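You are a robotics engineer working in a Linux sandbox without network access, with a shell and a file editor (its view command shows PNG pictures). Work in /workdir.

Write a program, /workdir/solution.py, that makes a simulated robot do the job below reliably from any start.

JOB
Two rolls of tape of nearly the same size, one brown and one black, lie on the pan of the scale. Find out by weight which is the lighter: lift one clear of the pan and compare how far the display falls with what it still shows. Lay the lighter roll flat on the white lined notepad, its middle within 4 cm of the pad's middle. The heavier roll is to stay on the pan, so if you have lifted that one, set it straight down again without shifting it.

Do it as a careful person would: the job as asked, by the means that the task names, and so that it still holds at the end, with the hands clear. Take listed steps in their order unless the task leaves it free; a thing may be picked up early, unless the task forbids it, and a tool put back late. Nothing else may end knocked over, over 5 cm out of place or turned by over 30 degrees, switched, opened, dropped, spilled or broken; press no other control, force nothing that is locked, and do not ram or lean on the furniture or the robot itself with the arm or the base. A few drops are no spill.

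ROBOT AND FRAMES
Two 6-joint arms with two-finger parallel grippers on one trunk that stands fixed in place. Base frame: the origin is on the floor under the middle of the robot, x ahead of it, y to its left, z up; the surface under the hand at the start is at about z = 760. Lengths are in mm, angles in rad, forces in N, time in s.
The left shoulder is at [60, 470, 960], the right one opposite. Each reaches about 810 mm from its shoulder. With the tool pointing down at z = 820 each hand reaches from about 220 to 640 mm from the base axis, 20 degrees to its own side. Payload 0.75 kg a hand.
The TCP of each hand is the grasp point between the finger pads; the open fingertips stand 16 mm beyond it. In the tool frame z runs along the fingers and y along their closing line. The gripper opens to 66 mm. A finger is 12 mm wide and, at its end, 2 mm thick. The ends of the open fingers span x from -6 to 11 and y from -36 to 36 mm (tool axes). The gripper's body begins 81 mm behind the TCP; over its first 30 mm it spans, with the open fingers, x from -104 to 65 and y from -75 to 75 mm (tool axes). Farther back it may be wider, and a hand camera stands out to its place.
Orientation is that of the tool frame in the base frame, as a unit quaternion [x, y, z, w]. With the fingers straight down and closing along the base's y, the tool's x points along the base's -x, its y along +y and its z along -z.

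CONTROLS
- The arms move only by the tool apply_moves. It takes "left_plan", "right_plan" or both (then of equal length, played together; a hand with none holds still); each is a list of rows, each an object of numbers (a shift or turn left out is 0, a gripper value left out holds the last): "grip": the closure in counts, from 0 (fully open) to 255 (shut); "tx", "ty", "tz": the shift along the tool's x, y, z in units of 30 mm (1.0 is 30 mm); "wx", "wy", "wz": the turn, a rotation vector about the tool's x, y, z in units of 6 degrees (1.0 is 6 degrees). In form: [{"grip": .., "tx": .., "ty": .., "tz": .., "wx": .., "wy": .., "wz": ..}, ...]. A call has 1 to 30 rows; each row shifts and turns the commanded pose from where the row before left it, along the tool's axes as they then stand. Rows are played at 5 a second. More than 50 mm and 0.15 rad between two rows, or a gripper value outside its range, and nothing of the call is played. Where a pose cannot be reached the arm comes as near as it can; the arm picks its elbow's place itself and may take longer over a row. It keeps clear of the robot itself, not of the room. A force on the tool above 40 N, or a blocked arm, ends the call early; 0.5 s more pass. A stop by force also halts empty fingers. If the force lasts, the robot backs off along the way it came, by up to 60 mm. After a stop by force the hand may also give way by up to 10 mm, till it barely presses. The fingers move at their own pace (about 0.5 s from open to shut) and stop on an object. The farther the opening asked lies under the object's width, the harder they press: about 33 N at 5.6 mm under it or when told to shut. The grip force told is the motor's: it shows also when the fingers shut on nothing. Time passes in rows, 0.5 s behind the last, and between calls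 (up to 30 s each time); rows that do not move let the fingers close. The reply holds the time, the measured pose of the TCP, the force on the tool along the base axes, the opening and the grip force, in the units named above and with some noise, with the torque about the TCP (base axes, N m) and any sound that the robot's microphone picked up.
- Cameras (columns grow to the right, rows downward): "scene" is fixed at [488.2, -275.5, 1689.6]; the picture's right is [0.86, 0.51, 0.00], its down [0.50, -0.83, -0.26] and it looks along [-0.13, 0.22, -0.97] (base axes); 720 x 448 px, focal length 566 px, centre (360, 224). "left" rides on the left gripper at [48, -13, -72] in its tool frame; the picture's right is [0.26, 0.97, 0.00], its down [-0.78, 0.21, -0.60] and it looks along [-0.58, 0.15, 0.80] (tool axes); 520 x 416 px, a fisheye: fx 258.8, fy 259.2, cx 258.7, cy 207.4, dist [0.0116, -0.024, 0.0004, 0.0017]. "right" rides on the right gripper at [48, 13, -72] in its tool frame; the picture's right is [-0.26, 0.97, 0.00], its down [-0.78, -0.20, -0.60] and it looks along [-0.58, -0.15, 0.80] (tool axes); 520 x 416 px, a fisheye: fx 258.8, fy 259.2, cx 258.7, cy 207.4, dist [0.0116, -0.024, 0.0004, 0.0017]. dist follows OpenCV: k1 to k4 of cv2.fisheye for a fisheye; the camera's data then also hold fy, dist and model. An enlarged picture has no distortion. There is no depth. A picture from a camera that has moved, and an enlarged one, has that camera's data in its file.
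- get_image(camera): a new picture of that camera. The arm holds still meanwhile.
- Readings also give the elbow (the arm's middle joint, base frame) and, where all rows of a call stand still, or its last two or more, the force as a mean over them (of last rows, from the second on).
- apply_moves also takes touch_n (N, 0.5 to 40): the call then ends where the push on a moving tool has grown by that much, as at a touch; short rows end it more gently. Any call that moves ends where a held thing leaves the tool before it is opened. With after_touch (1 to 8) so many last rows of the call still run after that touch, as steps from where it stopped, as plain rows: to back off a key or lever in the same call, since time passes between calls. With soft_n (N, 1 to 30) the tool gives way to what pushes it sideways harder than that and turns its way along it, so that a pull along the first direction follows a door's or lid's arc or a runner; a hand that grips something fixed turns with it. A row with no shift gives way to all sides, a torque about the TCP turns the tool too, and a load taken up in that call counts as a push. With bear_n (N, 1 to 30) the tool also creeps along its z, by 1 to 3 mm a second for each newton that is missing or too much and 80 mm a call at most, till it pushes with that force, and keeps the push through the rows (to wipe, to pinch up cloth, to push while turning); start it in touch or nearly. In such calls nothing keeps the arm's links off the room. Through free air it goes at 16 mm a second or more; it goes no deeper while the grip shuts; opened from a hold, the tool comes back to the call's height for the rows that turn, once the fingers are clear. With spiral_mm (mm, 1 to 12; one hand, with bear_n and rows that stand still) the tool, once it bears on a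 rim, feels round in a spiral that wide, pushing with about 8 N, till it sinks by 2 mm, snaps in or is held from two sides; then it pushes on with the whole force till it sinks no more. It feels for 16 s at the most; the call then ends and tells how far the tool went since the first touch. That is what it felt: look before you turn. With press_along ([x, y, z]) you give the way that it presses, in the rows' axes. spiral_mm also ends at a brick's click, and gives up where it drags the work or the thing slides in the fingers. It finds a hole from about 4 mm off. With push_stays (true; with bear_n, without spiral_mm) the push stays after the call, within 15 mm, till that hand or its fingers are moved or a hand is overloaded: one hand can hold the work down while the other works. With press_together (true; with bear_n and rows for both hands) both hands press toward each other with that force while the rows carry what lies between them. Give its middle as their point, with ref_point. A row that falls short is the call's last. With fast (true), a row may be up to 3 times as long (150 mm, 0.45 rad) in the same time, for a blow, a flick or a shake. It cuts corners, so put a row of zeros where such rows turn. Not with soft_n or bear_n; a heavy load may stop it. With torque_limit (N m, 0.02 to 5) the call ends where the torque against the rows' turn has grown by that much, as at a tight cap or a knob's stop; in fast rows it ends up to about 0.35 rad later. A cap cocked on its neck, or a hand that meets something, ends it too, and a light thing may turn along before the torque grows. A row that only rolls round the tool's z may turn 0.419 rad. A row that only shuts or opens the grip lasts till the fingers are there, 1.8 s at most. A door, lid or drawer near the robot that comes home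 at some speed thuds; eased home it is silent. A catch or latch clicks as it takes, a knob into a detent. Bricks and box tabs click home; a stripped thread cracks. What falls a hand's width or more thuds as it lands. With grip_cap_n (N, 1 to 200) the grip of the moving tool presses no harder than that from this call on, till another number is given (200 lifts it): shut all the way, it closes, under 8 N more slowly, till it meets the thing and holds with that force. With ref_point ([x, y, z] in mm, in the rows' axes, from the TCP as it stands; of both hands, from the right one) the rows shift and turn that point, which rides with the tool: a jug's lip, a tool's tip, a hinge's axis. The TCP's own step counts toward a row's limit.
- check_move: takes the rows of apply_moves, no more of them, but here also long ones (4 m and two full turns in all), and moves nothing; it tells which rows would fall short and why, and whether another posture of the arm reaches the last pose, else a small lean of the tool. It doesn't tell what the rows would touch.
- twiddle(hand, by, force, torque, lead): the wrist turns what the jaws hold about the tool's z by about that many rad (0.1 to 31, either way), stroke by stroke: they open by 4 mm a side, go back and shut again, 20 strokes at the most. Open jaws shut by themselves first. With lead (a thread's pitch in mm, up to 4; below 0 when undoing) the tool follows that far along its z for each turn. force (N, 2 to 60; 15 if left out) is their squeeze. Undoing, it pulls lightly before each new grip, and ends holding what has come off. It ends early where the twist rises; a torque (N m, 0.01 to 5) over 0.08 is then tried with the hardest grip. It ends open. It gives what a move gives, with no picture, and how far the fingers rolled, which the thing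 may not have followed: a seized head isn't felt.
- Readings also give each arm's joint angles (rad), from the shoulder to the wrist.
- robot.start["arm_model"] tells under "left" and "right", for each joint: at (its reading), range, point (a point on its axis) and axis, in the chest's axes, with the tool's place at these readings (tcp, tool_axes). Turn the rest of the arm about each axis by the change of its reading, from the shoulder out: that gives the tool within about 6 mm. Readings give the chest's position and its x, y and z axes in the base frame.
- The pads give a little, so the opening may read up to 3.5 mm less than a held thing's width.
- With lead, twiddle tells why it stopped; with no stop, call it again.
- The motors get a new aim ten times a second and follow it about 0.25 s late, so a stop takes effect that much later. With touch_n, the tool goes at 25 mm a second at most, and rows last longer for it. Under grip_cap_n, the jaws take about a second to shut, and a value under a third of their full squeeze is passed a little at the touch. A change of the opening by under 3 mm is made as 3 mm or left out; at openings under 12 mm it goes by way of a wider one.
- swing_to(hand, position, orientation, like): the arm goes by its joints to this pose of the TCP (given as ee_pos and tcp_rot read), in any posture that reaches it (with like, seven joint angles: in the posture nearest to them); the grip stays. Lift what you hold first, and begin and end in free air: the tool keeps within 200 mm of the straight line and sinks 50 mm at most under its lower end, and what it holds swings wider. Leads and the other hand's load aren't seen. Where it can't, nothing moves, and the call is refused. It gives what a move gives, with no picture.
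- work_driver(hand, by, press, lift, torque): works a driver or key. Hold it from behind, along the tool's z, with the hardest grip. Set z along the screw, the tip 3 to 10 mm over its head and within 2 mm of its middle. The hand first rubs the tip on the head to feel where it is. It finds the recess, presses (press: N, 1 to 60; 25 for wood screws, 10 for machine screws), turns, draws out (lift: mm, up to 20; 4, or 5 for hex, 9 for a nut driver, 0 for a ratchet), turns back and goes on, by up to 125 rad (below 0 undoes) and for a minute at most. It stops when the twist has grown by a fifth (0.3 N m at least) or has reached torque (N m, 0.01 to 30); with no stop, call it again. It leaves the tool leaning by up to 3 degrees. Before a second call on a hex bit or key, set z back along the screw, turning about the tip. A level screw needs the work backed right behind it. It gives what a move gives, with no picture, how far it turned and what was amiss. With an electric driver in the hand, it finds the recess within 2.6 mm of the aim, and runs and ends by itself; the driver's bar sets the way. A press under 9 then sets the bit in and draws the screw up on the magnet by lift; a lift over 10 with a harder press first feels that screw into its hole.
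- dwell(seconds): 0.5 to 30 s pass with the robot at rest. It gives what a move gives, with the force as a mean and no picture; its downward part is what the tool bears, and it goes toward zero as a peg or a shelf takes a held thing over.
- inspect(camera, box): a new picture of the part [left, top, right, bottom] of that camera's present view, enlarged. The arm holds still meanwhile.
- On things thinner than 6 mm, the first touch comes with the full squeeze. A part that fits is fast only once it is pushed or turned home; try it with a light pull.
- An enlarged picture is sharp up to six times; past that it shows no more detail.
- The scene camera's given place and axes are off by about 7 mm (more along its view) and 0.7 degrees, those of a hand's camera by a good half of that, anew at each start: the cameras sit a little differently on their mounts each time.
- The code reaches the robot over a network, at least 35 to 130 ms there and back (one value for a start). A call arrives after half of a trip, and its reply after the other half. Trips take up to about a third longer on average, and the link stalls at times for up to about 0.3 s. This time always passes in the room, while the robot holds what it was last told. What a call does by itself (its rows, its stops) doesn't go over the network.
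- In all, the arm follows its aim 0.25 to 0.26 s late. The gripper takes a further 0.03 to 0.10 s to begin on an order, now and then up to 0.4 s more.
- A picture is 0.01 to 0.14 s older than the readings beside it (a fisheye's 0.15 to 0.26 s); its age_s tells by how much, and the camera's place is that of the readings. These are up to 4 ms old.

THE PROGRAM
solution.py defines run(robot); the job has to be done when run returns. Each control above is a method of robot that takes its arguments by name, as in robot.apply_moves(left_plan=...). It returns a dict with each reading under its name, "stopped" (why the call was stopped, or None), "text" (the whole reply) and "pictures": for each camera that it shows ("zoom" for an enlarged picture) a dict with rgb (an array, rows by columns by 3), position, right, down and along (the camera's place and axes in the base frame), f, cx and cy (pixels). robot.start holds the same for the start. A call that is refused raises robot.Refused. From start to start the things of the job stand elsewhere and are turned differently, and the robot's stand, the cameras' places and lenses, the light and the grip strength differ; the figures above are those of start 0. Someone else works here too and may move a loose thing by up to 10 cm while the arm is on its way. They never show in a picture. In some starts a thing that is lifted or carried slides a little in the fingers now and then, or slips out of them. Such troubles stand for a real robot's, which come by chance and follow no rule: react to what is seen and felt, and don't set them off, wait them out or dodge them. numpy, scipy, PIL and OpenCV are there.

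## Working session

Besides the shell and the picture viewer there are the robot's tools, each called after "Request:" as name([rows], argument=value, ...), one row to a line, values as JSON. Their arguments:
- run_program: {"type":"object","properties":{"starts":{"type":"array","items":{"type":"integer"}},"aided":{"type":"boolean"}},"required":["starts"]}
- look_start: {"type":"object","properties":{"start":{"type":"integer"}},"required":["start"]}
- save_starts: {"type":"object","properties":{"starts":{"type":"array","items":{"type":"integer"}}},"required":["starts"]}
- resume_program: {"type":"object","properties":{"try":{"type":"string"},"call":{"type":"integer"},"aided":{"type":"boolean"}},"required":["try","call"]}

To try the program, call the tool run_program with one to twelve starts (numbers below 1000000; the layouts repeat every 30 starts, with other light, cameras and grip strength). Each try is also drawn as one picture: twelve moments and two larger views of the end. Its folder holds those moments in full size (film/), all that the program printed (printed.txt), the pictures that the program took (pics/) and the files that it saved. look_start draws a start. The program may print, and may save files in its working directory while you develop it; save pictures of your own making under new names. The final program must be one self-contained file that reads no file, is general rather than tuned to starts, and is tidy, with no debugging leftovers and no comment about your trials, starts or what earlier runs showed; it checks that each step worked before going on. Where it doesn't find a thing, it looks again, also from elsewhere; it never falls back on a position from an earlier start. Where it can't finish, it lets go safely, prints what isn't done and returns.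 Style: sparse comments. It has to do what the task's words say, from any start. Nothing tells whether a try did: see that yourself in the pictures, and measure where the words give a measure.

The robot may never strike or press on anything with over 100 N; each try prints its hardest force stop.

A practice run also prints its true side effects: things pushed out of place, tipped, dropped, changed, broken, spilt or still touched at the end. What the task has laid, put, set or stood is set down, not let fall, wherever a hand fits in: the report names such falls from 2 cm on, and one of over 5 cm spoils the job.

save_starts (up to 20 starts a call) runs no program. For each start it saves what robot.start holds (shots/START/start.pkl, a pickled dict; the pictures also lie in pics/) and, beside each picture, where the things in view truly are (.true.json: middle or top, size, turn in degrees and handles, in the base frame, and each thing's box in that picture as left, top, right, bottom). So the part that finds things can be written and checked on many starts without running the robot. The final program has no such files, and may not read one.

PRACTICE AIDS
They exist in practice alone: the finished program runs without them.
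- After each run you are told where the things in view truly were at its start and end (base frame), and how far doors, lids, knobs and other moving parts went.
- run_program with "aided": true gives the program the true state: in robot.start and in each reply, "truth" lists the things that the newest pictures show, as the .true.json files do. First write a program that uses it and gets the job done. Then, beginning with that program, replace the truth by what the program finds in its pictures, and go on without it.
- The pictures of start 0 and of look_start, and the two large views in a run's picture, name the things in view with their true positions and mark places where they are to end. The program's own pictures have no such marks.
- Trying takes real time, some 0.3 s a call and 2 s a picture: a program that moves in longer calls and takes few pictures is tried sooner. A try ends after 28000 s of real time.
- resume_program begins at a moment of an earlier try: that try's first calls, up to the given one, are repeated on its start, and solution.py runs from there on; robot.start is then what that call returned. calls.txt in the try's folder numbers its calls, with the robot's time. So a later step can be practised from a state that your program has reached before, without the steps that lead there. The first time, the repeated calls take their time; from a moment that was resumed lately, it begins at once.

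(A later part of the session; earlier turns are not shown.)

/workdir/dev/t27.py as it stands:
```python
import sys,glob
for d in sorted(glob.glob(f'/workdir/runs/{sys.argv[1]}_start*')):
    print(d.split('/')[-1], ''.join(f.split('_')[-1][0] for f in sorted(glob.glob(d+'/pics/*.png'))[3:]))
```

Request:
run_program(starts=[3000,3001,3002,3003,3004,3005,3006,3007,3008,3009])

```text
start 3000: the program ran to its end; ended at 60 s after 51 calls; force stops 0; side effects: none; picture: runs/037_start3000/film.png
truly, at the start (base frame, mm): brown parcel tape middle [540.0, -203.0, 889.0], turned -90.0 degrees; dispatch pad middle [411.0, -22.0, 764.0], turned -89.0 degrees; parcel scale tare button middle [396.0, -343.0, 824.0], slid to -0.0 (shut 0.0, open 2.0); amber parcel tape middle [368.0, 279.0, 782.0], turned -90.0 degrees; duct tape middle [540.0, -363.0, 889.0], turned -90.0 degrees; parcel scale middle [540.0, -283.0, 970.0], turned -90.0 degrees; shipping label middle [555.0, 65.0, 761.0], its own corners [[514.0, 2.0, 761.0], [590.0, -2.0, 761.0], [596.0, 128.0, 761.0], [520.0, 132.0, 761.0]], 100% lying open; mat grip pack middle [513.0, 251.0, 776.0], turned -93.0 degrees; mat grip pack middle [509.0, 251.0, 768.0], turned -93.0 degrees; mat grip pack middle [511.0, 296.0, 776.0], turned -93.0 degrees; black divider board middle [522.0, 347.0, 835.0], turned -112.0 degrees; yellow parcel tape middle [386.0, 384.0, 784.0], turned -90.0 degrees
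truly, at the end (base frame, mm): brown parcel tape middle [413.0, -25.0, 792.0], turned -81.0 degrees; dispatch pad middle [411.0, -22.0, 764.0], turned -89.0 degrees; parcel scale tare button middle [396.0, -343.0, 824.0], slid to -0.0 (shut 0.0, open 2.0); yellow parcel tape middle [386.0, 384.0, 784.0], turned -90.0 degrees; duct tape middle [540.0, -363.0, 889.0], turned -90.0 degrees; black divider board middle [522.0, 347.0, 835.0], turned -112.0 degrees; amber parcel tape middle [368.0, 279.0, 782.0], turned -90.0 degrees; mat grip pack middle [521.0, 340.0, 776.0], turned -93.0 degrees; mat grip pack middle [517.0, 340.0, 768.0], turned -93.0 degrees; parcel scale middle [540.0, -283.0, 970.0], turned -90.0 degrees
truly, parts that move: parcel scale tare button slides from 0 (shut) to 2 (open) mm: -0 at the start, -0 to -0 on the way, -0 at the end; top drawer unit drawer slides from 0 (shut) to 455 (open) mm: 0 at the start, 0 to 0 on the way, 0 at the end
The brown roll weighs 200 g, the black one 240 g.
The brown roll lies 3 mm from the notepad's middle.
The black roll lies on the pan.

start 3001: the program ran to its end; ended at 59 s after 50 calls; force stops 0; side effects: none; picture: runs/037_start3001/film.png
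truly, at the start (base frame, mm): brown parcel tape middle [540.0, -326.0, 889.0], turned -90.0 degrees; dispatch pad middle [414.0, -32.0, 764.0], turned -167.0 degrees; parcel scale tare button middle [396.0, -466.0, 824.0], slid to -0.0 (shut 0.0, open 2.0); shipping label middle [555.0, 115.0, 761.0], its own corners [[514.0, 52.0, 761.0], [590.0, 48.0, 761.0], [596.0, 178.0, 761.0], [520.0, 182.0, 761.0]], 100% lying open; duct tape middle [540.0, -486.0, 889.0], turned -90.0 degrees; amber parcel tape middle [368.0, 329.0, 782.0], turned -90.0 degrees; parcel scale middle [540.0, -406.0, 970.0], turned -90.0 degrees
truly, at the end (base frame, mm): brown parcel tape middle [419.0, -29.0, 792.0], turned -49.0 degrees; dispatch pad middle [414.0, -32.0, 764.0], turned -167.0 degrees; parcel scale tare button middle [396.0, -466.0, 824.0], slid to -0.0 (shut 0.0, open 2.0); duct tape middle [540.0, -486.0, 889.0], turned -90.0 degrees; amber parcel tape middle [368.0, 329.0, 782.0], turned -90.0 degrees; parcel scale middle [540.0, -406.0, 970.0], turned -90.0 degrees; black grip box middle [547.0, 367.0, 797.0], turned -93.0 degrees
truly, parts that move: parcel scale tare button slides from 0 (shut) to 2 (open) mm: -0 at the start, -0 to -0 on the way, -0 at the end; stapler arm turns from 0 (shut) to 9 (open) degrees: -0 at the start, -0 to -0 on the way, -0 at the end; top drawer unit drawer slides from 0 (shut) to 455 (open) mm: 0 at the start, 0 to 0 on the way, 0 at the end
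The brown roll weighs 200 g, the black one 240 g.
The brown roll lies 6 mm from the notepad's middle.
The black roll lies on the pan.

start 3002: the program ran to its end; ended at 57 s after 48 calls; force stops 0; side effects: none; picture: runs/037_start3002/film.png
truly, at the start (base frame, mm): brown parcel tape middle [490.0, -321.0, 889.0], turned -90.0 degrees; dispatch pad middle [440.0, -38.0, 764.0], turned 79.0 degrees; parcel scale tare button middle [346.0, -461.0, 824.0], slid to -0.0 (shut 0.0, open 2.0); duct tape middle [490.0, -481.0, 889.0], turned -90.0 degrees; parcel scale middle [490.0, -401.0, 970.0], turned -90.0 degrees; shipping label middle [505.0, 115.0, 761.0], its own corners [[464.0, 52.0, 761.0], [540.0, 48.0, 761.0], [546.0, 178.0, 761.0], [470.0, 182.0, 761.0]], 100% lying open; amber parcel tape middle [318.0, 329.0, 782.0], turned -90.0 degrees; mat grip pack middle [463.0, 301.0, 776.0], turned -93.0 degrees
truly, at the end (base frame, mm): brown parcel tape middle [441.0, -35.0, 792.0], turned -61.0 degrees; dispatch pad middle [440.0, -38.0, 764.0], turned 79.0 degrees; parcel scale tare button middle [346.0, -461.0, 824.0], slid to -0.0 (shut 0.0, open 2.0); duct tape middle [490.0, -481.0, 889.0], turned -90.0 degrees; parcel scale middle [490.0, -401.0, 970.0], turned -90.0 degrees; amber parcel tape middle [318.0, 329.0, 782.0], turned -90.0 degrees; mat grip pack middle [461.0, 346.0, 776.0], turned -93.0 degrees; black grip box middle [497.0, 367.0, 797.0], turned -93.0 degrees; mat grip pack middle [463.0, 301.0, 776.0], turned -93.0 degrees
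truly, parts that move: parcel scale tare button slides from 0 (shut) to 2 (open) mm: -0 at the start, -0 to -0 on the way, -0 at the end; stapler arm turns from 0 (shut) to 9 (open) degrees: -0 at the start, -0 to -0 on the way, -0 at the end
The brown roll weighs 200 g, the black one 240 g.
The brown roll lies 3 mm from the notepad's middle.
The black roll lies on the pan.

start 3003: the program ran to its end; ended at 79 s after 57 calls; force stops 0; side effects: none; picture: runs/037_start3003/film.png
truly, at the start (base frame, mm): brown parcel tape middle [440.0, -100.0, 889.0], turned -90.0 degrees; dispatch pad middle [310.0, 110.0, 764.0], turned -90.0 degrees; parcel scale tare button middle [296.0, -240.0, 824.0], slid to -0.0 (shut 0.0, open 2.0); duct tape middle [440.0, -260.0, 889.0], turned -90.0 degrees; parcel scale middle [440.0, -180.0, 970.0], turned -90.0 degrees; shipping label middle [455.0, 115.0, 761.0], its own corners [[414.0, 52.0, 761.0], [490.0, 48.0, 761.0], [496.0, 178.0, 761.0], [420.0, 182.0, 761.0]], 100% lying open; mat grip pack middle [413.0, 301.0, 776.0], turned -93.0 degrees; amber parcel tape middle [268.0, 329.0, 782.0], turned -90.0 degrees; black divider board middle [422.0, 397.0, 835.0], turned -112.0 degrees; mat grip pack middle [411.0, 346.0, 776.0], turned -93.0 degrees; black grip box middle [447.0, 367.0, 797.0], turned -93.0 degrees; mat grip pack middle [421.0, 390.0, 776.0], turned -93.0 degrees; mat grip pack middle [417.0, 390.0, 768.0], turned -93.0 degrees; orange crayon marker middle [509.0, 356.0, 774.0], turned 177.0 degrees; yellow parcel tape middle [286.0, 434.0, 784.0], turned -90.0 degrees; mat grip pack middle [420.0, 434.0, 776.0], turned -93.0 degrees
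truly, at the end (base frame, mm): brown parcel tape middle [321.0, 119.0, 792.0], turned -51.0 degrees; dispatch pad middle [310.0, 110.0, 764.0], turned -90.0 degrees; yellow parcel tape middle [286.0, 434.0, 784.0], turned -90.0 degrees; black divider board middle [422.0, 397.0, 835.0], turned -112.0 degrees; mat grip pack middle [421.0, 390.0, 776.0], turned -93.0 degrees; amber parcel tape middle [268.0, 329.0, 782.0], turned -90.0 degrees; mat grip pack middle [417.0, 390.0, 768.0], turned -93.0 degrees; black grip box middle [447.0, 367.0, 797.0], turned -93.0 degrees; mat grip pack middle [411.0, 346.0, 776.0], turned -93.0 degrees; duct tape middle [440.0, -260.0, 889.0], turned -90.0 degrees; mat grip pack middle [419.0, 345.0, 768.0], turned -93.0 degrees; parcel scale tare button middle [296.0, -240.0, 824.0], slid to -0.0 (shut 0.0, open 2.0); mat grip pack middle [413.0, 301.0, 776.0], turned -93.0 degrees; mat grip pack middle [409.0, 301.0, 768.0], turned -93.0 degrees; orange crayon marker middle [509.0, 356.0, 774.0], turned 177.0 degrees; small white box middle [577.0, 443.0, 774.0], turned -94.0 degrees
truly, parts that move: parcel scale tare button slides from 0 (shut) to 2 (open) mm: -0 at the start, -0 to -0 on the way, -0 at the end
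The brown roll weighs 200 g, the black one 240 g.
The brown roll lies 15 mm from the notepad's middle.
The black roll lies on the pan.

start 3004: the program ran to its end; ended at 59 s after 49 calls; force stops 0; side effects: none; picture: runs/037_start3004/film.png
truly, at the start (base frame, mm): brown parcel tape middle [490.0, -222.0, 889.0], turned -90.0 degrees; dispatch pad middle [371.0, -18.0, 764.0], turned 144.0 degrees; duct tape middle [490.0, -382.0, 889.0], turned -90.0 degrees; parcel scale tare button middle [346.0, -362.0, 824.0], slid to -0.0 (shut 0.0, open 2.0); shipping label middle [505.0, 65.0, 761.0], its own corners [[464.0, 2.0, 761.0], [540.0, -2.0, 761.0], [546.0, 128.0, 761.0], [470.0, 132.0, 761.0]], 100% lying open; parcel scale middle [490.0, -302.0, 970.0], turned -90.0 degrees; amber parcel tape middle [318.0, 279.0, 782.0], turned -90.0 degrees; mat grip pack middle [463.0, 251.0, 776.0], turned -93.0 degrees; mat grip pack middle [461.0, 296.0, 776.0], turned -93.0 degrees; black divider board middle [472.0, 347.0, 835.0], turned -112.0 degrees; mat grip pack middle [469.0, 295.0, 768.0], turned -93.0 degrees
truly, at the end (base frame, mm): brown parcel tape middle [362.0, -16.0, 792.0], turned -72.0 degrees; dispatch pad middle [371.0, -18.0, 764.0], turned 144.0 degrees; parcel scale tare button middle [346.0, -362.0, 824.0], slid to -0.0 (shut 0.0, open 2.0); duct tape middle [490.0, -382.0, 889.0], turned -90.0 degrees; yellow parcel tape middle [336.0, 384.0, 784.0], turned -90.0 degrees; black divider board middle [472.0, 347.0, 835.0], turned -112.0 degrees; amber parcel tape middle [318.0, 279.0, 782.0], turned -90.0 degrees; mat grip pack middle [471.0, 340.0, 776.0], turned -93.0 degrees; mat grip pack middle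 [467.0, 340.0, 768.0], turned -93.0 degrees; parcel scale middle [490.0, -302.0, 970.0], turned -90.0 degrees; mat grip pack middle [461.0, 296.0, 776.0], turned -93.0 degrees; black grip box middle [497.0, 317.0, 797.0], turned -93.0 degrees; mat grip pack middle [469.0, 295.0, 768.0], turned -93.0 degrees
truly, parts that move: parcel scale tare button slides from 0 (shut) to 2 (open) mm: -0 at the start, -0 to -0 on the way, -0 at the end
The brown roll weighs 200 g, the black one 240 g.
The brown roll lies 11 mm from the notepad's middle.
The black roll lies on the pan.

start 3005: the program ran to its end; ended at 59 s after 47 calls; force stops 0; side effects: none; picture: runs/037_start3005/film.png
truly, at the start (base frame, mm): brown parcel tape middle [490.0, -215.0, 889.0], turned -90.0 degrees; dispatch pad middle [340.0, -15.0, 764.0], turned 140.0 degrees; duct tape middle [490.0, -375.0, 889.0], turned -90.0 degrees; parcel scale middle [490.0, -295.0, 970.0], turned -90.0 degrees; parcel scale tare button middle [346.0, -355.0, 824.0], slid to -0.0 (shut 0.0, open 2.0); shipping label middle [505.0, 65.0, 761.0], its own corners [[464.0, 2.0, 761.0], [540.0, -2.0, 761.0], [546.0, 128.0, 761.0], [470.0, 132.0, 761.0]], 100% lying open; amber parcel tape middle [318.0, 279.0, 782.0], turned -90.0 degrees; black divider board middle [472.0, 347.0, 835.0], turned -112.0 degrees
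truly, at the end (base frame, mm): brown parcel tape middle [332.0, -13.0, 792.0], turned -84.0 degrees; dispatch pad middle [340.0, -15.0, 764.0], turned 140.0 degrees; parcel scale tare button middle [346.0, -355.0, 824.0], slid to -0.0 (shut 0.0, open 2.0); duct tape middle [490.0, -375.0, 889.0], turned -90.0 degrees; yellow parcel tape middle [336.0, 384.0, 784.0], turned -90.0 degrees; black divider board middle [472.0, 347.0, 835.0], turned -112.0 degrees; amber parcel tape middle [318.0, 279.0, 782.0], turned -90.0 degrees; mat grip pack middle [471.0, 340.0, 776.0], turned -93.0 degrees; parcel scale middle [490.0, -295.0, 970.0], turned -90.0 degrees; mat grip pack middle [461.0, 296.0, 776.0], turned -93.0 degrees; black grip box middle [497.0, 317.0, 797.0], turned -93.0 degrees; mat grip pack middle [469.0, 295.0, 768.0], turned -93.0 degrees; grey doormat middle [569.0, 756.0, 775.0], its own corners [[184.0, 1051.0, 730.0], [180.0, 533.0, 731.0], [963.0, 476.0, 778.0], [979.0, 961.0, 778.0]], 100% lying open
truly, parts that move: parcel scale tare button slides from 0 (shut) to 2 (open) mm: -0 at the start, -0 to -0 on the way, -0 at the end; top drawer unit drawer slides from 0 (shut) to 455 (open) mm: 0 at the start, 0 to 0 on the way, 0 at the end
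The brown roll weighs 200 g, the black one 240 g.
The brown roll lies 11 mm from the notepad's middle.
The black roll lies on the pan.

start 3006: the program ran to its end; ended at 61 s after 49 calls; force stops 0; side effects: none; picture: runs/037_start3006/film.png
truly, at the start (base frame, mm): brown parcel tape middle [540.0, -186.0, 889.0], turned -90.0 degrees; dispatch pad middle [352.0, -9.0, 764.0], turned 177.0 degrees; parcel scale tare button middle [396.0, -326.0, 824.0], slid to -0.0 (shut 0.0, open 2.0); duct tape middle [540.0, -346.0, 889.0], turned -90.0 degrees; parcel scale middle [540.0, -266.0, 970.0], turned -90.0 degrees; amber parcel tape middle [368.0, 279.0, 782.0], turned -90.0 degrees; shipping label middle [555.0, 65.0, 761.0], its own corners [[514.0, 2.0, 761.0], [590.0, -2.0, 761.0], [596.0, 128.0, 761.0], [520.0, 132.0, 761.0]], 100% lying open; mat grip pack middle [513.0, 251.0, 776.0], turned -93.0 degrees; mat grip pack middle [511.0, 296.0, 776.0], turned -93.0 degrees
truly, at the end (base frame, mm): brown parcel tape middle [357.0, -9.0, 792.0], turned -78.0 degrees; dispatch pad middle [352.0, -9.0, 764.0], turned 177.0 degrees; yellow parcel tape middle [386.0, 384.0, 784.0], turned -90.0 degrees; parcel scale tare button middle [396.0, -326.0, 824.0], slid to -0.0 (shut 0.0, open 2.0); duct tape middle [540.0, -346.0, 889.0], turned -90.0 degrees; black divider board middle [522.0, 347.0, 835.0], turned -111.0 degrees; amber parcel tape middle [368.0, 279.0, 782.0], turned -90.0 degrees; mat grip pack middle [521.0, 340.0, 776.0], turned -93.0 degrees
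truly, parts that move: parcel scale tare button slides from 0 (shut) to 2 (open) mm: -0 at the start, -0 to -0 on the way, -0 at the end; top drawer unit drawer slides from 0 (shut) to 455 (open) mm: 0 at the start, 0 to 0 on the way, 0 at the end
The brown roll weighs 200 g, the black one 240 g.
The brown roll lies 4 mm from the notepad's middle.
The black roll lies on the pan.

start 3007: the program ran to its end; ended at 66 s after 48 calls; force stops 0; side effects: none; picture: runs/037_start3007/film.png
truly, at the start (base frame, mm): brown parcel tape middle [590.0, -167.0, 889.0], turned -90.0 degrees; dispatch pad middle [429.0, 20.0, 764.0], turned 19.0 degrees; amber parcel tape middle [418.0, 329.0, 782.0], turned -90.0 degrees
truly, at the end (base frame, mm): brown parcel tape middle [431.0, 24.0, 792.0], turned -67.0 degrees; dispatch pad middle [429.0, 20.0, 764.0], turned 19.0 degrees; amber parcel tape middle [418.0, 329.0, 782.0], turned -90.0 degrees; parcel scale tare button middle [446.0, -307.0, 824.0], slid to -0.0 (shut 0.0, open 2.0); black divider board middle [572.0, 397.0, 835.0], turned -112.0 degrees; duct tape middle [590.0, -327.0, 889.0], turned -90.0 degrees; mat grip pack middle [571.0, 390.0, 776.0], turned -93.0 degrees
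truly, parts that move: parcel scale tare button slides from 0 (shut) to 2 (open) mm: -0 at the start, -0 to -0 on the way, -0 at the end; top drawer unit drawer slides from 0 (shut) to 455 (open) mm: 0 at the start, 0 to 0 on the way, 0 at the end
The brown roll weighs 200 g, the black one 240 g.
The brown roll lies 4 mm from the notepad's middle.
The black roll lies on the pan.

start 3008: the program ran to its end; ended at 60 s after 49 calls; force stops 0; side effects: none; picture: runs/037_start3008/film.png
truly, at the start (base frame, mm): brown parcel tape middle [440.0, -220.0, 889.0], turned -90.0 degrees; dispatch pad middle [319.0, -26.0, 764.0], turned -42.0 degrees; duct tape middle [440.0, -380.0, 889.0], turned -90.0 degrees; parcel scale tare button middle [296.0, -360.0, 824.0], slid to -0.0 (shut 0.0, open 2.0); parcel scale middle [440.0, -300.0, 970.0], turned -90.0 degrees; shipping label middle [505.0, 115.0, 761.0], its own corners [[464.0, 52.0, 761.0], [540.0, 48.0, 761.0], [546.0, 178.0, 761.0], [470.0, 182.0, 761.0]], 100% lying open; amber parcel tape middle [318.0, 329.0, 782.0], turned -90.0 degrees; mat grip pack middle [463.0, 301.0, 776.0], turned -93.0 degrees
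truly, at the end (base frame, mm): brown parcel tape middle [308.0, -20.0, 792.0], turned -102.0 degrees; dispatch pad middle [319.0, -26.0, 764.0], turned -42.0 degrees; duct tape middle [440.0, -380.0, 889.0], turned -90.0 degrees; yellow parcel tape middle [336.0, 434.0, 784.0], turned -90.0 degrees; parcel scale tare button middle [296.0, -360.0, 824.0], slid to -0.0 (shut 0.0, open 2.0); black divider board middle [472.0, 397.0, 835.0], turned -112.0 degrees; amber parcel tape middle [318.0, 329.0, 782.0], turned -90.0 degrees; mat grip pack middle [471.0, 390.0, 776.0], turned -93.0 degrees; mat grip pack middle [467.0, 390.0, 768.0], turned -93.0 degrees; parcel scale middle [440.0, -300.0, 970.0], turned -90.0 degrees; mat grip pack middle [461.0, 346.0, 776.0], turned -93.0 degrees; black grip box middle [497.0, 367.0, 797.0], turned -93.0 degrees; mat grip pack middle [469.0, 345.0, 768.0], turned -93.0 degrees; mat grip pack middle [463.0, 301.0, 776.0], turned -93.0 degrees
truly, parts that move: parcel scale tare button slides from 0 (shut) to 2 (open) mm: -0 at the start, -0 to -0 on the way, -0 at the end
The brown roll weighs 200 g, the black one 240 g.
The brown roll lies 13 mm from the notepad's middle.
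The black roll lies on the pan.

start 3009: the program ran to its end; ended at 57 s after 49 calls; force stops 0; side effects: none; picture: runs/037_start3009/film.png
truly, at the start (base frame, mm): brown parcel tape middle [490.0, -218.0, 889.0], turned -90.0 degrees; dispatch pad middle [347.0, -34.0, 764.0], turned 106.0 degrees; duct tape middle [490.0, -378.0, 889.0], turned -90.0 degrees; parcel scale tare button middle [346.0, -358.0, 824.0], slid to -0.0 (shut 0.0, open 2.0); parcel scale middle [490.0, -298.0, 970.0], turned -90.0 degrees; shipping label middle [505.0, 65.0, 761.0], its own corners [[464.0, 2.0, 761.0], [540.0, -2.0, 761.0], [546.0, 128.0, 761.0], [470.0, 132.0, 761.0]], 100% lying open; amber parcel tape middle [318.0, 279.0, 782.0], turned -90.0 degrees; mat grip pack middle [463.0, 251.0, 776.0], turned -93.0 degrees; mat grip pack middle [461.0, 296.0, 776.0], turned -93.0 degrees; black divider board middle [472.0, 347.0, 835.0], turned -112.0 degrees; mat grip pack middle [469.0, 295.0, 768.0], turned -93.0 degrees
truly, at the end (base frame, mm): brown parcel tape middle [352.0, -41.0, 792.0], turned -68.0 degrees; dispatch pad middle [347.0, -34.0, 764.0], turned 106.0 degrees; parcel scale tare button middle [346.0, -358.0, 824.0], slid to -0.0 (shut 0.0, open 2.0); duct tape middle [490.0, -378.0, 889.0], turned -90.0 degrees; yellow parcel tape middle [336.0, 384.0, 784.0], turned -90.0 degrees; black divider board middle [472.0, 347.0, 835.0], turned -112.0 degrees; parcel scale middle [490.0, -298.0, 970.0], turned -90.0 degrees; amber parcel tape middle [318.0, 279.0, 782.0], turned -90.0 degrees; mat grip pack middle [471.0, 340.0, 776.0], turned -93.0 degrees; mat grip pack middle [461.0, 296.0, 776.0], turned -93.0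 degrees; black grip box middle [497.0, 317.0, 797.0], turned -93.0 degrees
truly, parts that move: parcel scale tare button slides from 0 (shut) to 2 (open) mm: -0 at the start, -0 to -0 on the way, -0 at the end
The brown roll weighs 200 g, the black one 240 g.
The brown roll lies 9 mm from the notepad's middle.
The black roll lies on the pan.
```

```bash
cd /workdir && python3 dev/t27.py 036; for d in runs/035_* runs/036_*; do echo "== $d: $(cat $d/printed.txt | tr '\n' '|')"; done
```

```text
036_start3020 sssslzzrrrrrzzzzsrssrss
036_start3021 ssslzzrrzzzzsrsss
036_start3022 ssslzzrrzzzzsrsss
036_start3023 ssslzzrrzzzzsrsss
036_start3024 sssslzzrrrrrzzzzsrsslsllslsss
036_start3025 ssslzzrrzzzzsrsss
036_start3026 ssslzzrrzzzzsrsssrrsrsss
036_start3027 sssrlslzzrrzzzzsrssssr
036_start3028 sssslzzrrzzzzsrsss
036_start3029 ssslzzrrzzzzsrsss
== runs/035_start3010: The brown roll weighs 200 g, the black one 240 g.|The brown roll lies 9 mm from the notepad's middle.|The black roll lies on the pan.|
== runs/035_start3011: The brown roll weighs 200 g, the black one 240 g.|The brown roll lies 6 mm from the notepad's middle.|The black roll lies on the pan.|
== runs/035_start3012: The brown roll weighs 200 g, the black one 240 g.|The brown roll lies 12 mm from the notepad's middle.|The black roll lies on the pan.|
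== runs/035_start3013: The brown roll weighs 200 g, the black one 240 g.|The brown roll lies 4 mm from the notepad's middle.|The black roll lies on the pan.|
== runs/035_start3014: The brown roll weighs 200 g, the black one 240 g.|The brown roll lies 6 mm from the notepad's middle.|The black roll lies on the pan.|
== runs/035_start3015: The brown roll weighs 200 g, the black one 240 g.|The brown roll lies 8 mm from the notepad's middle.|The black roll lies on the pan.|
== runs/035_start3016: The brown roll weighs 200 g, the black one 240 g.|The brown roll lies 6 mm from the notepad's middle.|The black roll lies on the pan.|
== runs/035_start3017: The brown roll weighs 200 g, the black one 240 g.|The brown roll lies 19 mm from the notepad's middle.|The black roll lies on the pan.|
== runs/035_start3018: The brown roll weighs 200 g, the black one 240 g.|The brown roll lies 2 mm from the notepad's middle.|The black roll lies on the pan.|
== runs/035_start3019: The brown roll weighs 200 g, the black one 240 g.|The brown roll lies 8 mm from the notepad's middle.|The black roll lies on the pan.|
== runs/036_start3020: The brown roll weighs 200 g, the black one 240 g.|The brown roll lies 13 mm from the notepad's middle.|The black roll lies on the pan.|
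== runs/036_start3021: The brown roll weighs 200 g, the black one 240 g.|The brown roll lies 6 mm from the notepad's middle.|The black roll lies on the pan.|
== runs/036_start3022: The brown roll weighs 200 g, the black one 240 g.|The brown roll lies 2 mm from the notepad's middle.|The black roll lies on the pan.|
== runs/036_start3023: The brown roll weighs 200 g, the black one 240 g.|The brown roll lies 5 mm from the notepad's middle.|The black roll lies on the pan.|
== runs/036_start3024: The brown roll weighs 200 g, the black one 240 g.|The brown roll lies 13 mm from the notepad's middle.|The black roll lies on the pan.|
== runs/036_start3025: The brown roll weighs 200 g, the black one 240 g.|The brown roll lies 12 mm from the notepad's middle.|The black roll lies on the pan.|
== runs/036_start3026: The brown roll weighs 200 g, the black one 240 g.|The brown roll lies 4 mm from the notepad's middle.|The black roll lies on the pan.|
== runs/036_start3027: The brown roll weighs 200 g, the black one 240 g.|The brown roll lies 12 mm from the notepad's middle.|The black roll lies on the pan.|
== runs/036_start3028: The brown roll weighs 200 g, the black one 240 g.|The brown roll lies 7 mm from the notepad's middle.|The black roll lies on the pan.|
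== runs/036_start3029: The brown roll weighs 200 g, the black one 240 g.|The brown roll lies 10 mm from the notepad's middle.|The black roll lies on the pan.|
```

```bash
cd /workdir && sed -n 420,1107p solution.py | cut -c1-110 | sed -n 230,690p
```

```text
                return stopped
            self.aim = ends[k:k + 30][-1]
        return None

    def sink(self, lowest):
        """Go on down in short steps till the tool stays behind, then ease off."""
        free_gap = self.place[2] - self.aim[0][2]
        while self.place[2] > lowest:
            stopped = self.play([self.aim, (self.aim[0] - 4 * UP, self.aim[1])])
            gap = self.place[2] - self.aim[0][2]
            if stopped:
                return stopped
            if gap > free_gap + 8:
                return self.play([self.aim, (self.aim[0] + (gap - free_gap) * UP, self.aim[1])])
            free_gap = min(free_gap, gap)
        return None

    def within_reach(self, place, axes):
        """The place, drawn toward the shoulder so that the arm stays bent."""
        short = max(0, 28 - self.chain.spare_reach(place, axes))
        return place - 1.2 * short * heading(bearing(place - self.chain.shoulder))

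    def travel(self, place, axes, opening=None):
        """Go to a pose, if it is far then by way of a height that clears the rolls on the pan."""
        if apart(place, self.place) > 90:
            if self.place[2] < self.SAFE_Z - 20:
                self.move(self.within_reach(np.append(self.place[:2], self.SAFE_Z), self.axes))
            if place[2] < self.SAFE_Z - 20:
                above = self.within_reach(np.append(place[:2], self.SAFE_Z), axes)
                self.move(above, axes, 35, opening)
        self.move(place, axes, 30, opening)

    def park(self):
        place = self.chain.shoulder + (220, 90 * np.sign(self.chain.shoulder[1]), 110)
        if np.linalg.norm(self.place - place) > 20:
            self.travel(place, tool_axes(0, 0.2))

    def look_at(self, spot):
        yaw = bearing(spot - self.chain.shoulder)
        self.travel(np.append(spot[:2], 1040) - 180 * heading(yaw), tool_axes(yaw, 0.15))

    def set_opening(self, *openings):
        rows = [row for opening in openings for row in ({"grip": closure(opening)}, {})]
        self.rig.call("apply_moves", **{f"{self.side}_plan": rows})


class Grip(namedtuple("Grip", "name side lean")):
    """A hold on a roll's wall, at its left (side 1) or right (side -1)."""

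    def pose(self, roll, yaw):
        axes = tool_axes(yaw, self.lean)
        wall = roll + self.side * axes[:, 1] * (BORE + RADIUS[self.name]) / 2
        return wall - GRIP_DEPTH * UP, axes


def hand_points():
    """Points that span the fingers, the camera, the gripper's body and the wrist."""
    blocks = [((-6, 11), (-34, 34), (-40, -12)), ((-15, 20), (-50, 50), (-80, -45)),
              ((25, 65), (-35, 35), (-111, -66)), ((-35, 35), (-75, 75), (-111, -81)),
              ((-104, 0), (-45, 45), (-140, -81)), ((-50, 50), (-50, 50), (-240, -120))]
    return np.concatenate([np.stack(np.meshgrid(*(np.linspace(*span, 5) for span in block)), -1)
                           .reshape(-1, 3) for block in blocks])


class Planner:
    """Chooses grips and heights that one arm reaches clear of the scale and the other roll."""

    HAND = hand_points()
    RIM = np.array([58 * heading(a) - ROLL_HEIGHT * UP for a in np.arange(16) * np.pi / 8])

    def __init__(self, chain, scale, other_roll):
        self.chain, self.other_roll = chain, other_roll
        self.boxes = np.concatenate([SCALE_BOXES + scale, [BASE_PLATE]])

    def clearance(self, points):
        outside = np.maximum(self.boxes[:, 0] - points[:, None], points[:, None] - self.boxes[:, 1])
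        to_boxes = np.linalg.norm(np.maximum(outside, 0), axis=2) + np.minimum(outside.max(2), 0)
        offset = points - self.other_roll
        beside = np.linalg.norm(offset[:, :2], axis=1) - max(RADIUS.values())
        to_roll = np.hypot(np.maximum(beside, 0), np.maximum(offset[:, 2], 0))
        return min(to_boxes.min(), to_roll.min())

    def best_yaw(self, grip, roll):
        """The spare room in mm (under 0: out of reach or touching) and the yaw that gives it."""
        outward = bearing(roll - self.chain.shoulder)
        options = []
        for aside in np.radians(np.arange(-50, 51, 10)):
            place, axes = grip.pose(roll, outward + aside)
            hand = place + self.HAND @ axes.T
            room = min(self.clearance(hand + rise * UP) for rise in (0, 50, 110))
            reach = self.chain.spare_reach(place + 40 * UP, axes) - 8
            options.append((min(room, 1.5 * reach, 33) - 12 * aside ** 2, outward + aside))
        return max(options)

    def best_grip(self, name, roll, goal):
        """The grip that can take the roll and best suits the goal too, with its merit."""
        options = []
        for side in (1, -1):
            for lean in np.radians(np.arange(18, 44, 5)):
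                grip = Grip(name, side, lean)
                take, put = (self.best_yaw(grip, end)[0] for end in (roll, goal))
                merit = min(take, put) + 0.3 * max(take, put) - 12 * abs(lean - 0.4)
                options.append((merit + 20 * min(take - 5, 0), grip))
        return max(options)

    def nearest_spot(self, grip, goal):
        """The goal, or the place nearest to it where this grip can set the roll down."""
        shifts = [np.zeros(3)] + [r * heading(a) for r in (15, 35, 70, 110, 160)
                                  for a in np.arange(10) * np.pi / 5]
        for spot in goal + np.array(shifts):
            spare, yaw = self.best_yaw(grip, spot)
            if spare > 3 and self.clearance(spot + self.RIM) > 3:
                return spot, yaw
        raise Unfinished("the notepad is out of reach")

    def carry_height(self, grip, start, start_yaw, end, end_yaw):
        """The lowest height of the roll's top that clears all on the straight way."""
        droop = 25 * grip.lean * UP
        for z in np.arange(max(start[2], end[2]) + 30, 1020, 10):
            gaps = []
            for share in np.linspace(0, 1, 9):
                roll = np.append((start + share * (end - start))[:2], z)
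                place, axes = grip.pose(roll, start_yaw + share * (end_yaw - start_yaw))
                points = np.r_[place + self.HAND @ axes.T, roll - droop + self.RIM]
                gaps.append(self.clearance(points))
            if min(gaps) > 22:
                break
        return z


class Job:
    def __init__(self, robot):
        self.rig = Rig(robot)
        self.right, self.left = Hand(self.rig, "right"), Hand(self.rig, "left")
        self.places, self.axes = {}, {}
        self.from_scene, self.scene_error = set(), np.zeros(3)
        self.hold, self.display_box = None, None

    # Looking

    def scene(self):
        view = self.rig.view("scene")
        view.position += self.scene_error
        return view

    def views(self, near):
        """Pictures from one place after another, each with the hand that took it, if any."""
        yield self.scene(), None
        self.park()
        yield self.scene(), None
        for spot in SEARCH_SPOTS if near is None else [near, *SEARCH_SPOTS]:
            distances = {hand: apart(hand.chain.shoulder, spot) for hand in (self.left, self.right)}
            for hand in sorted(distances, key=distances.get):
                if distances[hand] < 720:
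                    hand.look_at(spot)
                    yield hand.view(), hand
                    hand.park()

    def note(self, name, sighting, hand=None):
        self.places[name], self.axes[name] = sighting.place, sighting.axes
        self.from_scene.add(name)
        if hand:
            self.from_scene.remove(name)
            if name == "pad" or self.on_pan(name):
                self.places[name] = hand.level_by(sighting)

    def on_pan(self, name):
        return self.places[name][2] > PAN_Z + ROLL_HEIGHT / 2

    def shift_scene(self, error):
        """Bring the scene camera, and all that it has seen, into line with a hand's camera."""
        self.scene_error = self.scene_error + error
        for name in self.from_scene:
            self.places[name] = self.places[name] + error

    def search(self, name, finder, complaint):
        for view, hand in self.views(self.places.get(name)):
            found = finder(view)
            if found:
                return self.note(name, found, hand)
        raise Unfinished(complaint)

    def search_roll(self, name, floors=FLOORS):
        self.search(name, lambda view: find_flat_roll(view, name, floors),
                    f"the {name} roll was not found lying flat")

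    def pad_in(self, view, roll):
        return find_pad(view, self.places.get("pad"), self.axes.get("pad"), roll)

    def search_pad(self, roll=None):
        self.search("pad", lambda view: self.pad_in(view, roll), "the notepad was not found")

    def survey(self):
        for name in RADIUS:
            self.search_roll(name, [PAN_Z])
        self.places["scale"] = (self.places["brown"] + self.places["black"]) * (0.5, 0.5, 0)
        if self.from_scene:
            self.from_scene.add("scale")
        self.search_pad()

    # Weighing

    def watch_display(self, attempt):
        display = self.places["scale"] + DISPLAY
        place = np.array([270, max(display[1] + 340, 40), 1220]) + attempt * np.array([-15, 35, 30])
        self.left.travel(place, tool_axes(bearing(display - place) - 0.2, np.radians(40)))
        view = self.left.view()
        spot = glow_spot(view, display, 110)
        spot = view.project(display) if spot is None else spot
        self.display_box = [int(c) for c in (*(spot - 43), *(spot + 43))]

    def grams(self):
        """What the display shows once it is steady."""
        for attempt in range(4):
            if attempt and not self.hold:
                self.right.park()
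            if attempt or not self.display_box:
                self.watch_display(attempt)
            last = None
            for _ in range(4):
                self.rig.call("dwell", seconds=0.5)
                view = self.rig.zoom("left", self.display_box)
                shown = read_grams(view, self.places["scale"] + DISPLAY)
                if shown is not None and shown == last:
                    return shown
                last = shown
        raise Unfinished("the display could not be read")

    def grams_left(self):
        """Raise the held roll till the display falls no further; None if the roll is lost."""
        last = None
        for _ in range(5):
            if last is not None:
                self.right.move(self.right.place + 10 * UP, step=8)
            if not self.holding():
                break
            shown = self.grams()
            if shown == last and self.holding():
                return shown
            last = shown
        return None

    def weigh(self):
        """Lift a roll and return the lighter one's name; the heavier is set down again."""
        name = min(RADIUS, key=lambda name: apart(self.places[name], self.places["pad"]))
        total = self.grams()
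        for _ in range(TRIES):
            if not self.pick(name, [self.right]):
                continue
            rest = self.grams_left()
            if rest is None:
                self.put_back()
            elif not 0 < abs(total - 2 * rest) < total / 2:
                self.put_back()
                total = self.grams()
            else:
                print(f"The {name} roll weighs {total - rest} g, the {OTHER[name]} one {rest} g.")
                if total - rest < rest:
                    return name
                self.put_back()
                return OTHER[name]
        raise Unfinished("the rolls could not be weighed")

    # Handling

    def park(self):
        for hand in (self.left, self.right):
            if not self.hold or hand is not self.hold.hand:
                hand.park()
        self.display_box = None

    def planner(self, hand, name):
        return Planner(hand.chain, self.places["scale"], self.places[OTHER[name]])

    def goal(self):
        return np.append(self.places["pad"][:2], PAD_Z + ROLL_HEIGHT)

    def holding(self):
        return self.hold is not None and 12 < self.hold.hand.reading("gripper_width") < 30

    def slid_down(self):
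        """Whether the held roll has slid so far that only the fingertips have it."""
        hand, grip, yaw, _ = self.hold
        due = hand.place - grip.pose(np.zeros(3), yaw)[0]
        seen = find_held_roll(hand.view(), grip.name, due)
        return seen.support > 0.5 and seen.place[2] < due[2] - 15

    def approach(self, hand, grip):
        """Bring the open fingers over the roll's wall; return their yaw, or None to start anew."""
        name, other, planned = grip.name, OTHER[grip.name], self.places[grip.name]
        yaw = self.planner(hand, name).best_yaw(grip, planned)[1]
        for rise, back in ((120, 50), (55, 0), (55, 0)):
            last, by_scene = self.places[name], name in self.from_scene
            place, axes = grip.pose(last, yaw)
            hand.travel(place + rise * UP - back * heading(yaw), axes, GRIP_OPENING)
            view = hand.view()
            seen = find_roll(view, name, last[2] - ROLL_HEIGHT, last)
            if not seen:
                hand.travel(hand.place + 60 * UP - 60 * heading(yaw), axes)
                self.search_roll(name)
                return None
            self.note(name, seen, hand)
            if apart(self.places[name], planned) > 45:
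                return None
            if by_scene and self.on_pan(name):
                self.shift_scene((self.places[name] - last) * (1, 1, 0))
            beside = back and find_roll(view, other, PAN_Z, self.places[other])
            if beside and apart(beside.place, self.places[other]) > 45:
                self.places[other] = beside.place
                return None
            if not back and apart(self.places[name], last) < 10:
                return yaw
        return None

    def pick(self, name, hands):
        """Take the roll by its wall and lift it clear; False if that failed."""
        grips = {hand: self.planner(hand, name).best_grip(name, self.places[name], self.goal())
                 for hand in hands}
        hand = max(hands, key=grips.get)
        for idle in set(hands) - {hand}:
            idle.park()
        grip = grips[hand][1]
        yaw = self.approach(hand, grip)
        if yaw is None:
            return False
        place, axes = grip.pose(self.places[name], yaw)
        return self.take(Hold(hand, grip, yaw, place), axes, 30 * UP)

    def take(self, hold, axes, lift):
        """Close in on the hold's place, shut the fingers and lift; False if that failed."""
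        hand, place = hold.hand, hold.place
        if hand.move(place, axes, touch_n=12) and np.linalg.norm(hand.place - place) > 42:
            hand.move(place, axes, touch_n=15)
        if np.linalg.norm(hand.place - place) > 12:
            hand.move(hand.place + 2 * lift)
            return False
        hand.set_opening(0)
        self.hold = hold._replace(place=hand.place)
        if self.holding():
            hand.move(hand.place + lift, axes, step=8)
        if not self.holding():
            self.let_go()
        return self.holding()

    def let_go(self):
        """Open by stages, so that the roll settles where it is, and rise clear of it."""
        hand, self.hold = self.hold.hand, None
        width = hand.reading("gripper_width")
        if width > 8:
            stages = [width + more for more in (-3, 1, 4, 8)]
            hand.set_opening(*stages, max(width + 12, GRIP_OPENING))
        hand.move(hand.place + (70 if width > 8 else 40) * UP)

    def set_down(self, place, axes):
        """Lower the roll till it bears, the tool at about `place`; False if it was lost."""
        hand = self.hold.hand
        # Friction in a stretched arm can read as a force, so after a stop aim a little nearer.
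        nearer = 12 * heading(bearing(hand.chain.shoulder - place))
        for spot in place + np.outer(range(4), nearer):
            if not self.holding():
                break
            if not (hand.move(spot + 28 * UP, axes, 12) or hand.sink(spot[2] - 30)):
                break
        kept = self.holding()
        self.let_go()
        return kept

    def put_back(self):
        self.set_down(self.hold.place, tool_axes(self.hold.yaw, self.hold.grip.lean))

    def carry(self):
        """Take the held roll to the notepad and set it down; False if it did not get there."""
        hand, grip, start_yaw, _ = self.hold
        planner = self.planner(hand, grip.name)
        spot, yaw = planner.nearest_spot(grip, self.goal())
        z = planner.carry_height(grip, self.places[grip.name], start_yaw, spot, yaw) - GRIP_DEPTH
        place, axes = grip.pose(spot, yaw)
        if hand.place[2] < z - 5:
            hand.move(np.append(hand.place[:2], z), step=12)
        if not self.holding() or self.slid_down():
            self.put_back()
            return False
        above = hand.within_reach(np.append(place[:2], hand.place[2]), axes)
        for _ in range(3):
            if self.holding() and apart(hand.place, above) > 12:
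                hand.move(above, axes, step=16)
        self.places[grip.name] = spot
        return self.set_down(place, axes)

    def turn_flat(self, name, face, frame):
        """Take a roll on its tread by its left face and set it down flat; False if that failed."""
        hand, grip = self.left, Grip(name, 1, np.radians(40))
        planner = self.planner(hand, name)
        wall, tool = grip.pose(np.zeros(3), np.pi / 2)
        place = face + frame @ wall
        if hand.chain.spare_reach(place, frame @ tool) < 0 or planner.clearance(place[None]) < 10:
            return False
        for back in (110, 60):
            hand.travel(face + frame @ (wall - back * tool[:, 2]), frame @ tool, GRIP_OPENING)
            view = hand.view()
            view.position, view.axes = (view.position - face) @ frame, frame.T @ view.axes
            seen = find_roll(view, name, -ROLL_HEIGHT, np.zeros(3), 40)
            if not seen:
                return False
            face, frame = face + frame @ seen.place, frame @ seen.axes
        spot, yaw = planner.nearest_spot(grip, self.goal())
        lift = 25 * UP + 20 * frame[:, 2]
        if not self.take(Hold(hand, grip, yaw, face + frame @ wall), frame @ tool, lift):
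            return False
        place, axes = grip.pose(spot, yaw)
        self.hold = self.hold._replace(place=place)
        hand.move(hand.place + lift, step=8)
        hand.move(hand.within_reach(place + 90 * UP, axes), axes, step=16)
        return self.set_down(place, axes)

    def recover(self, name):
        """Turn a lost roll flat if it stands on its tread; True if it was set down so."""
        for _ in range(3):
            self.park()
            view = self.scene()
            standing = not find_flat_roll(view, name) and find_standing_roll(view, name)
            if not standing:
                break
            if self.turn_flat(name, *standing):
                return True
        return False

    def deliver(self, name):
        for _ in range(TRIES):
            if not self.hold and not self.pick(name, [self.right, self.left]):
                continue
            self.park()
            pad = self.pad_in(self.scene(), self.places[name])
            if pad:
                self.note("pad", pad)
            laid = self.carry() or self.recover(name)
            self.park()
            self.search_roll(name)
            self.search_pad(self.places[name])
            miss = apart(self.places[name], self.places["pad"])
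            if laid and miss < 25:
                print(f"The {name} roll lies {miss:.0f} mm from the notepad's middle.")
                return
        raise Unfinished(f"the {name} roll is not in the middle of the notepad")


def run(robot):
    job = Job(robot)
    try:
        job.survey()
        lighter = job.weigh()
        job.deliver(lighter)
        job.search_roll(OTHER[lighter], [PAN_Z])
        print(f"The {OTHER[lighter]} roll lies on the pan.")
    except (Unfinished, robot.Refused) as trouble:
        print(f"Not done: {trouble}.")
        if job.hold:
            job.put_back()
    job.park()
```

```bash
cd /workdir && python3 dev/t27.py 037; ls runs/036_start3026; echo; cut -c1-220 runs/036_start3026/calls.txt
```

```text
037_start3000 ssslzzrrzzzzsrsss
037_start3001 ssslzzrrzzzzsrsss
037_start3002 ssslzzrrzzzzsrsss
037_start3003 sssslzzrrrrzzzzsrsss
037_start3004 ssslzzrrzzzzsrsss
037_start3005 ssslzzrrzzzzsrsss
037_start3006 ssslzzrrrrzzzzsrsss
037_start3007 ssslzzrrrrrzzzzsrsss
037_start3008 ssslzzrrzzzzsrsss
037_start3009 ssslzzrrzzzzsrsss
calls.txt
film
film.png
pics
printed.txt
solution.py

1 0.1 s get_image
2 0.4 s get_image
3 0.6 s get_image
4 5.0 s apply_moves
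5 5.0 s get_image
6 6.1 s dwell
7 6.2 s inspect
8 7.3 s dwell
9 7.4 s inspect
10 10.2 s apply_moves
11 10.2 s get_image
12 11.8 s apply_moves
13 11.8 s get_image
14 15.0 s apply_moves
15 16.1 s apply_moves
16 17.7 s apply_moves
17 18.8 s dwell
18 18.8 s inspect
19 20.0 s dwell
20 20.0 s inspect
21 21.3 s apply_moves
22 22.3 s dwell
23 22.4 s inspect
24 23.5 s dwell
25 23.6 s inspect
26 28.0 s apply_moves
27 28.1 s get_image
28 28.6 s get_image
29 31.3 s apply_moves
30 32.5 s apply_moves
31 36.2 s apply_moves
32 36.3 s get_image
33 36.8 s get_image
34 37.3 s get_image
35 41.8 s apply_moves
36 41.8 s get_image
37 43.4 s apply_moves
38 43.4 s get_image
39 46.8 s apply_moves
40 48.0 s apply_moves
41 49.5 s apply_moves
42 49.6 s get_image
43 51.2 s apply_moves
44 51.2 s get_image
45 54.3 s apply_moves
46 56.8 s apply_moves
47 57.6 s apply_moves
48 58.4 s apply_moves
49 59.1 s apply_moves
50 59.9 s apply_moves
51 60.6 s apply_moves
52 61.4 s apply_moves
53 62.1 s apply_moves
54 62.9 s apply_moves
55 63.7 s apply_moves
56 64.4 s apply_moves
57 65.2 s apply_moves
58 65.9 s apply_moves
59 69.7 s apply_moves
60 71.1 s apply_moves
61 73.1 s apply_moves
62 77.5 s apply_moves
63 77.5 s get_image
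64 78.0 s get_image
65 78.5 s get_image
```

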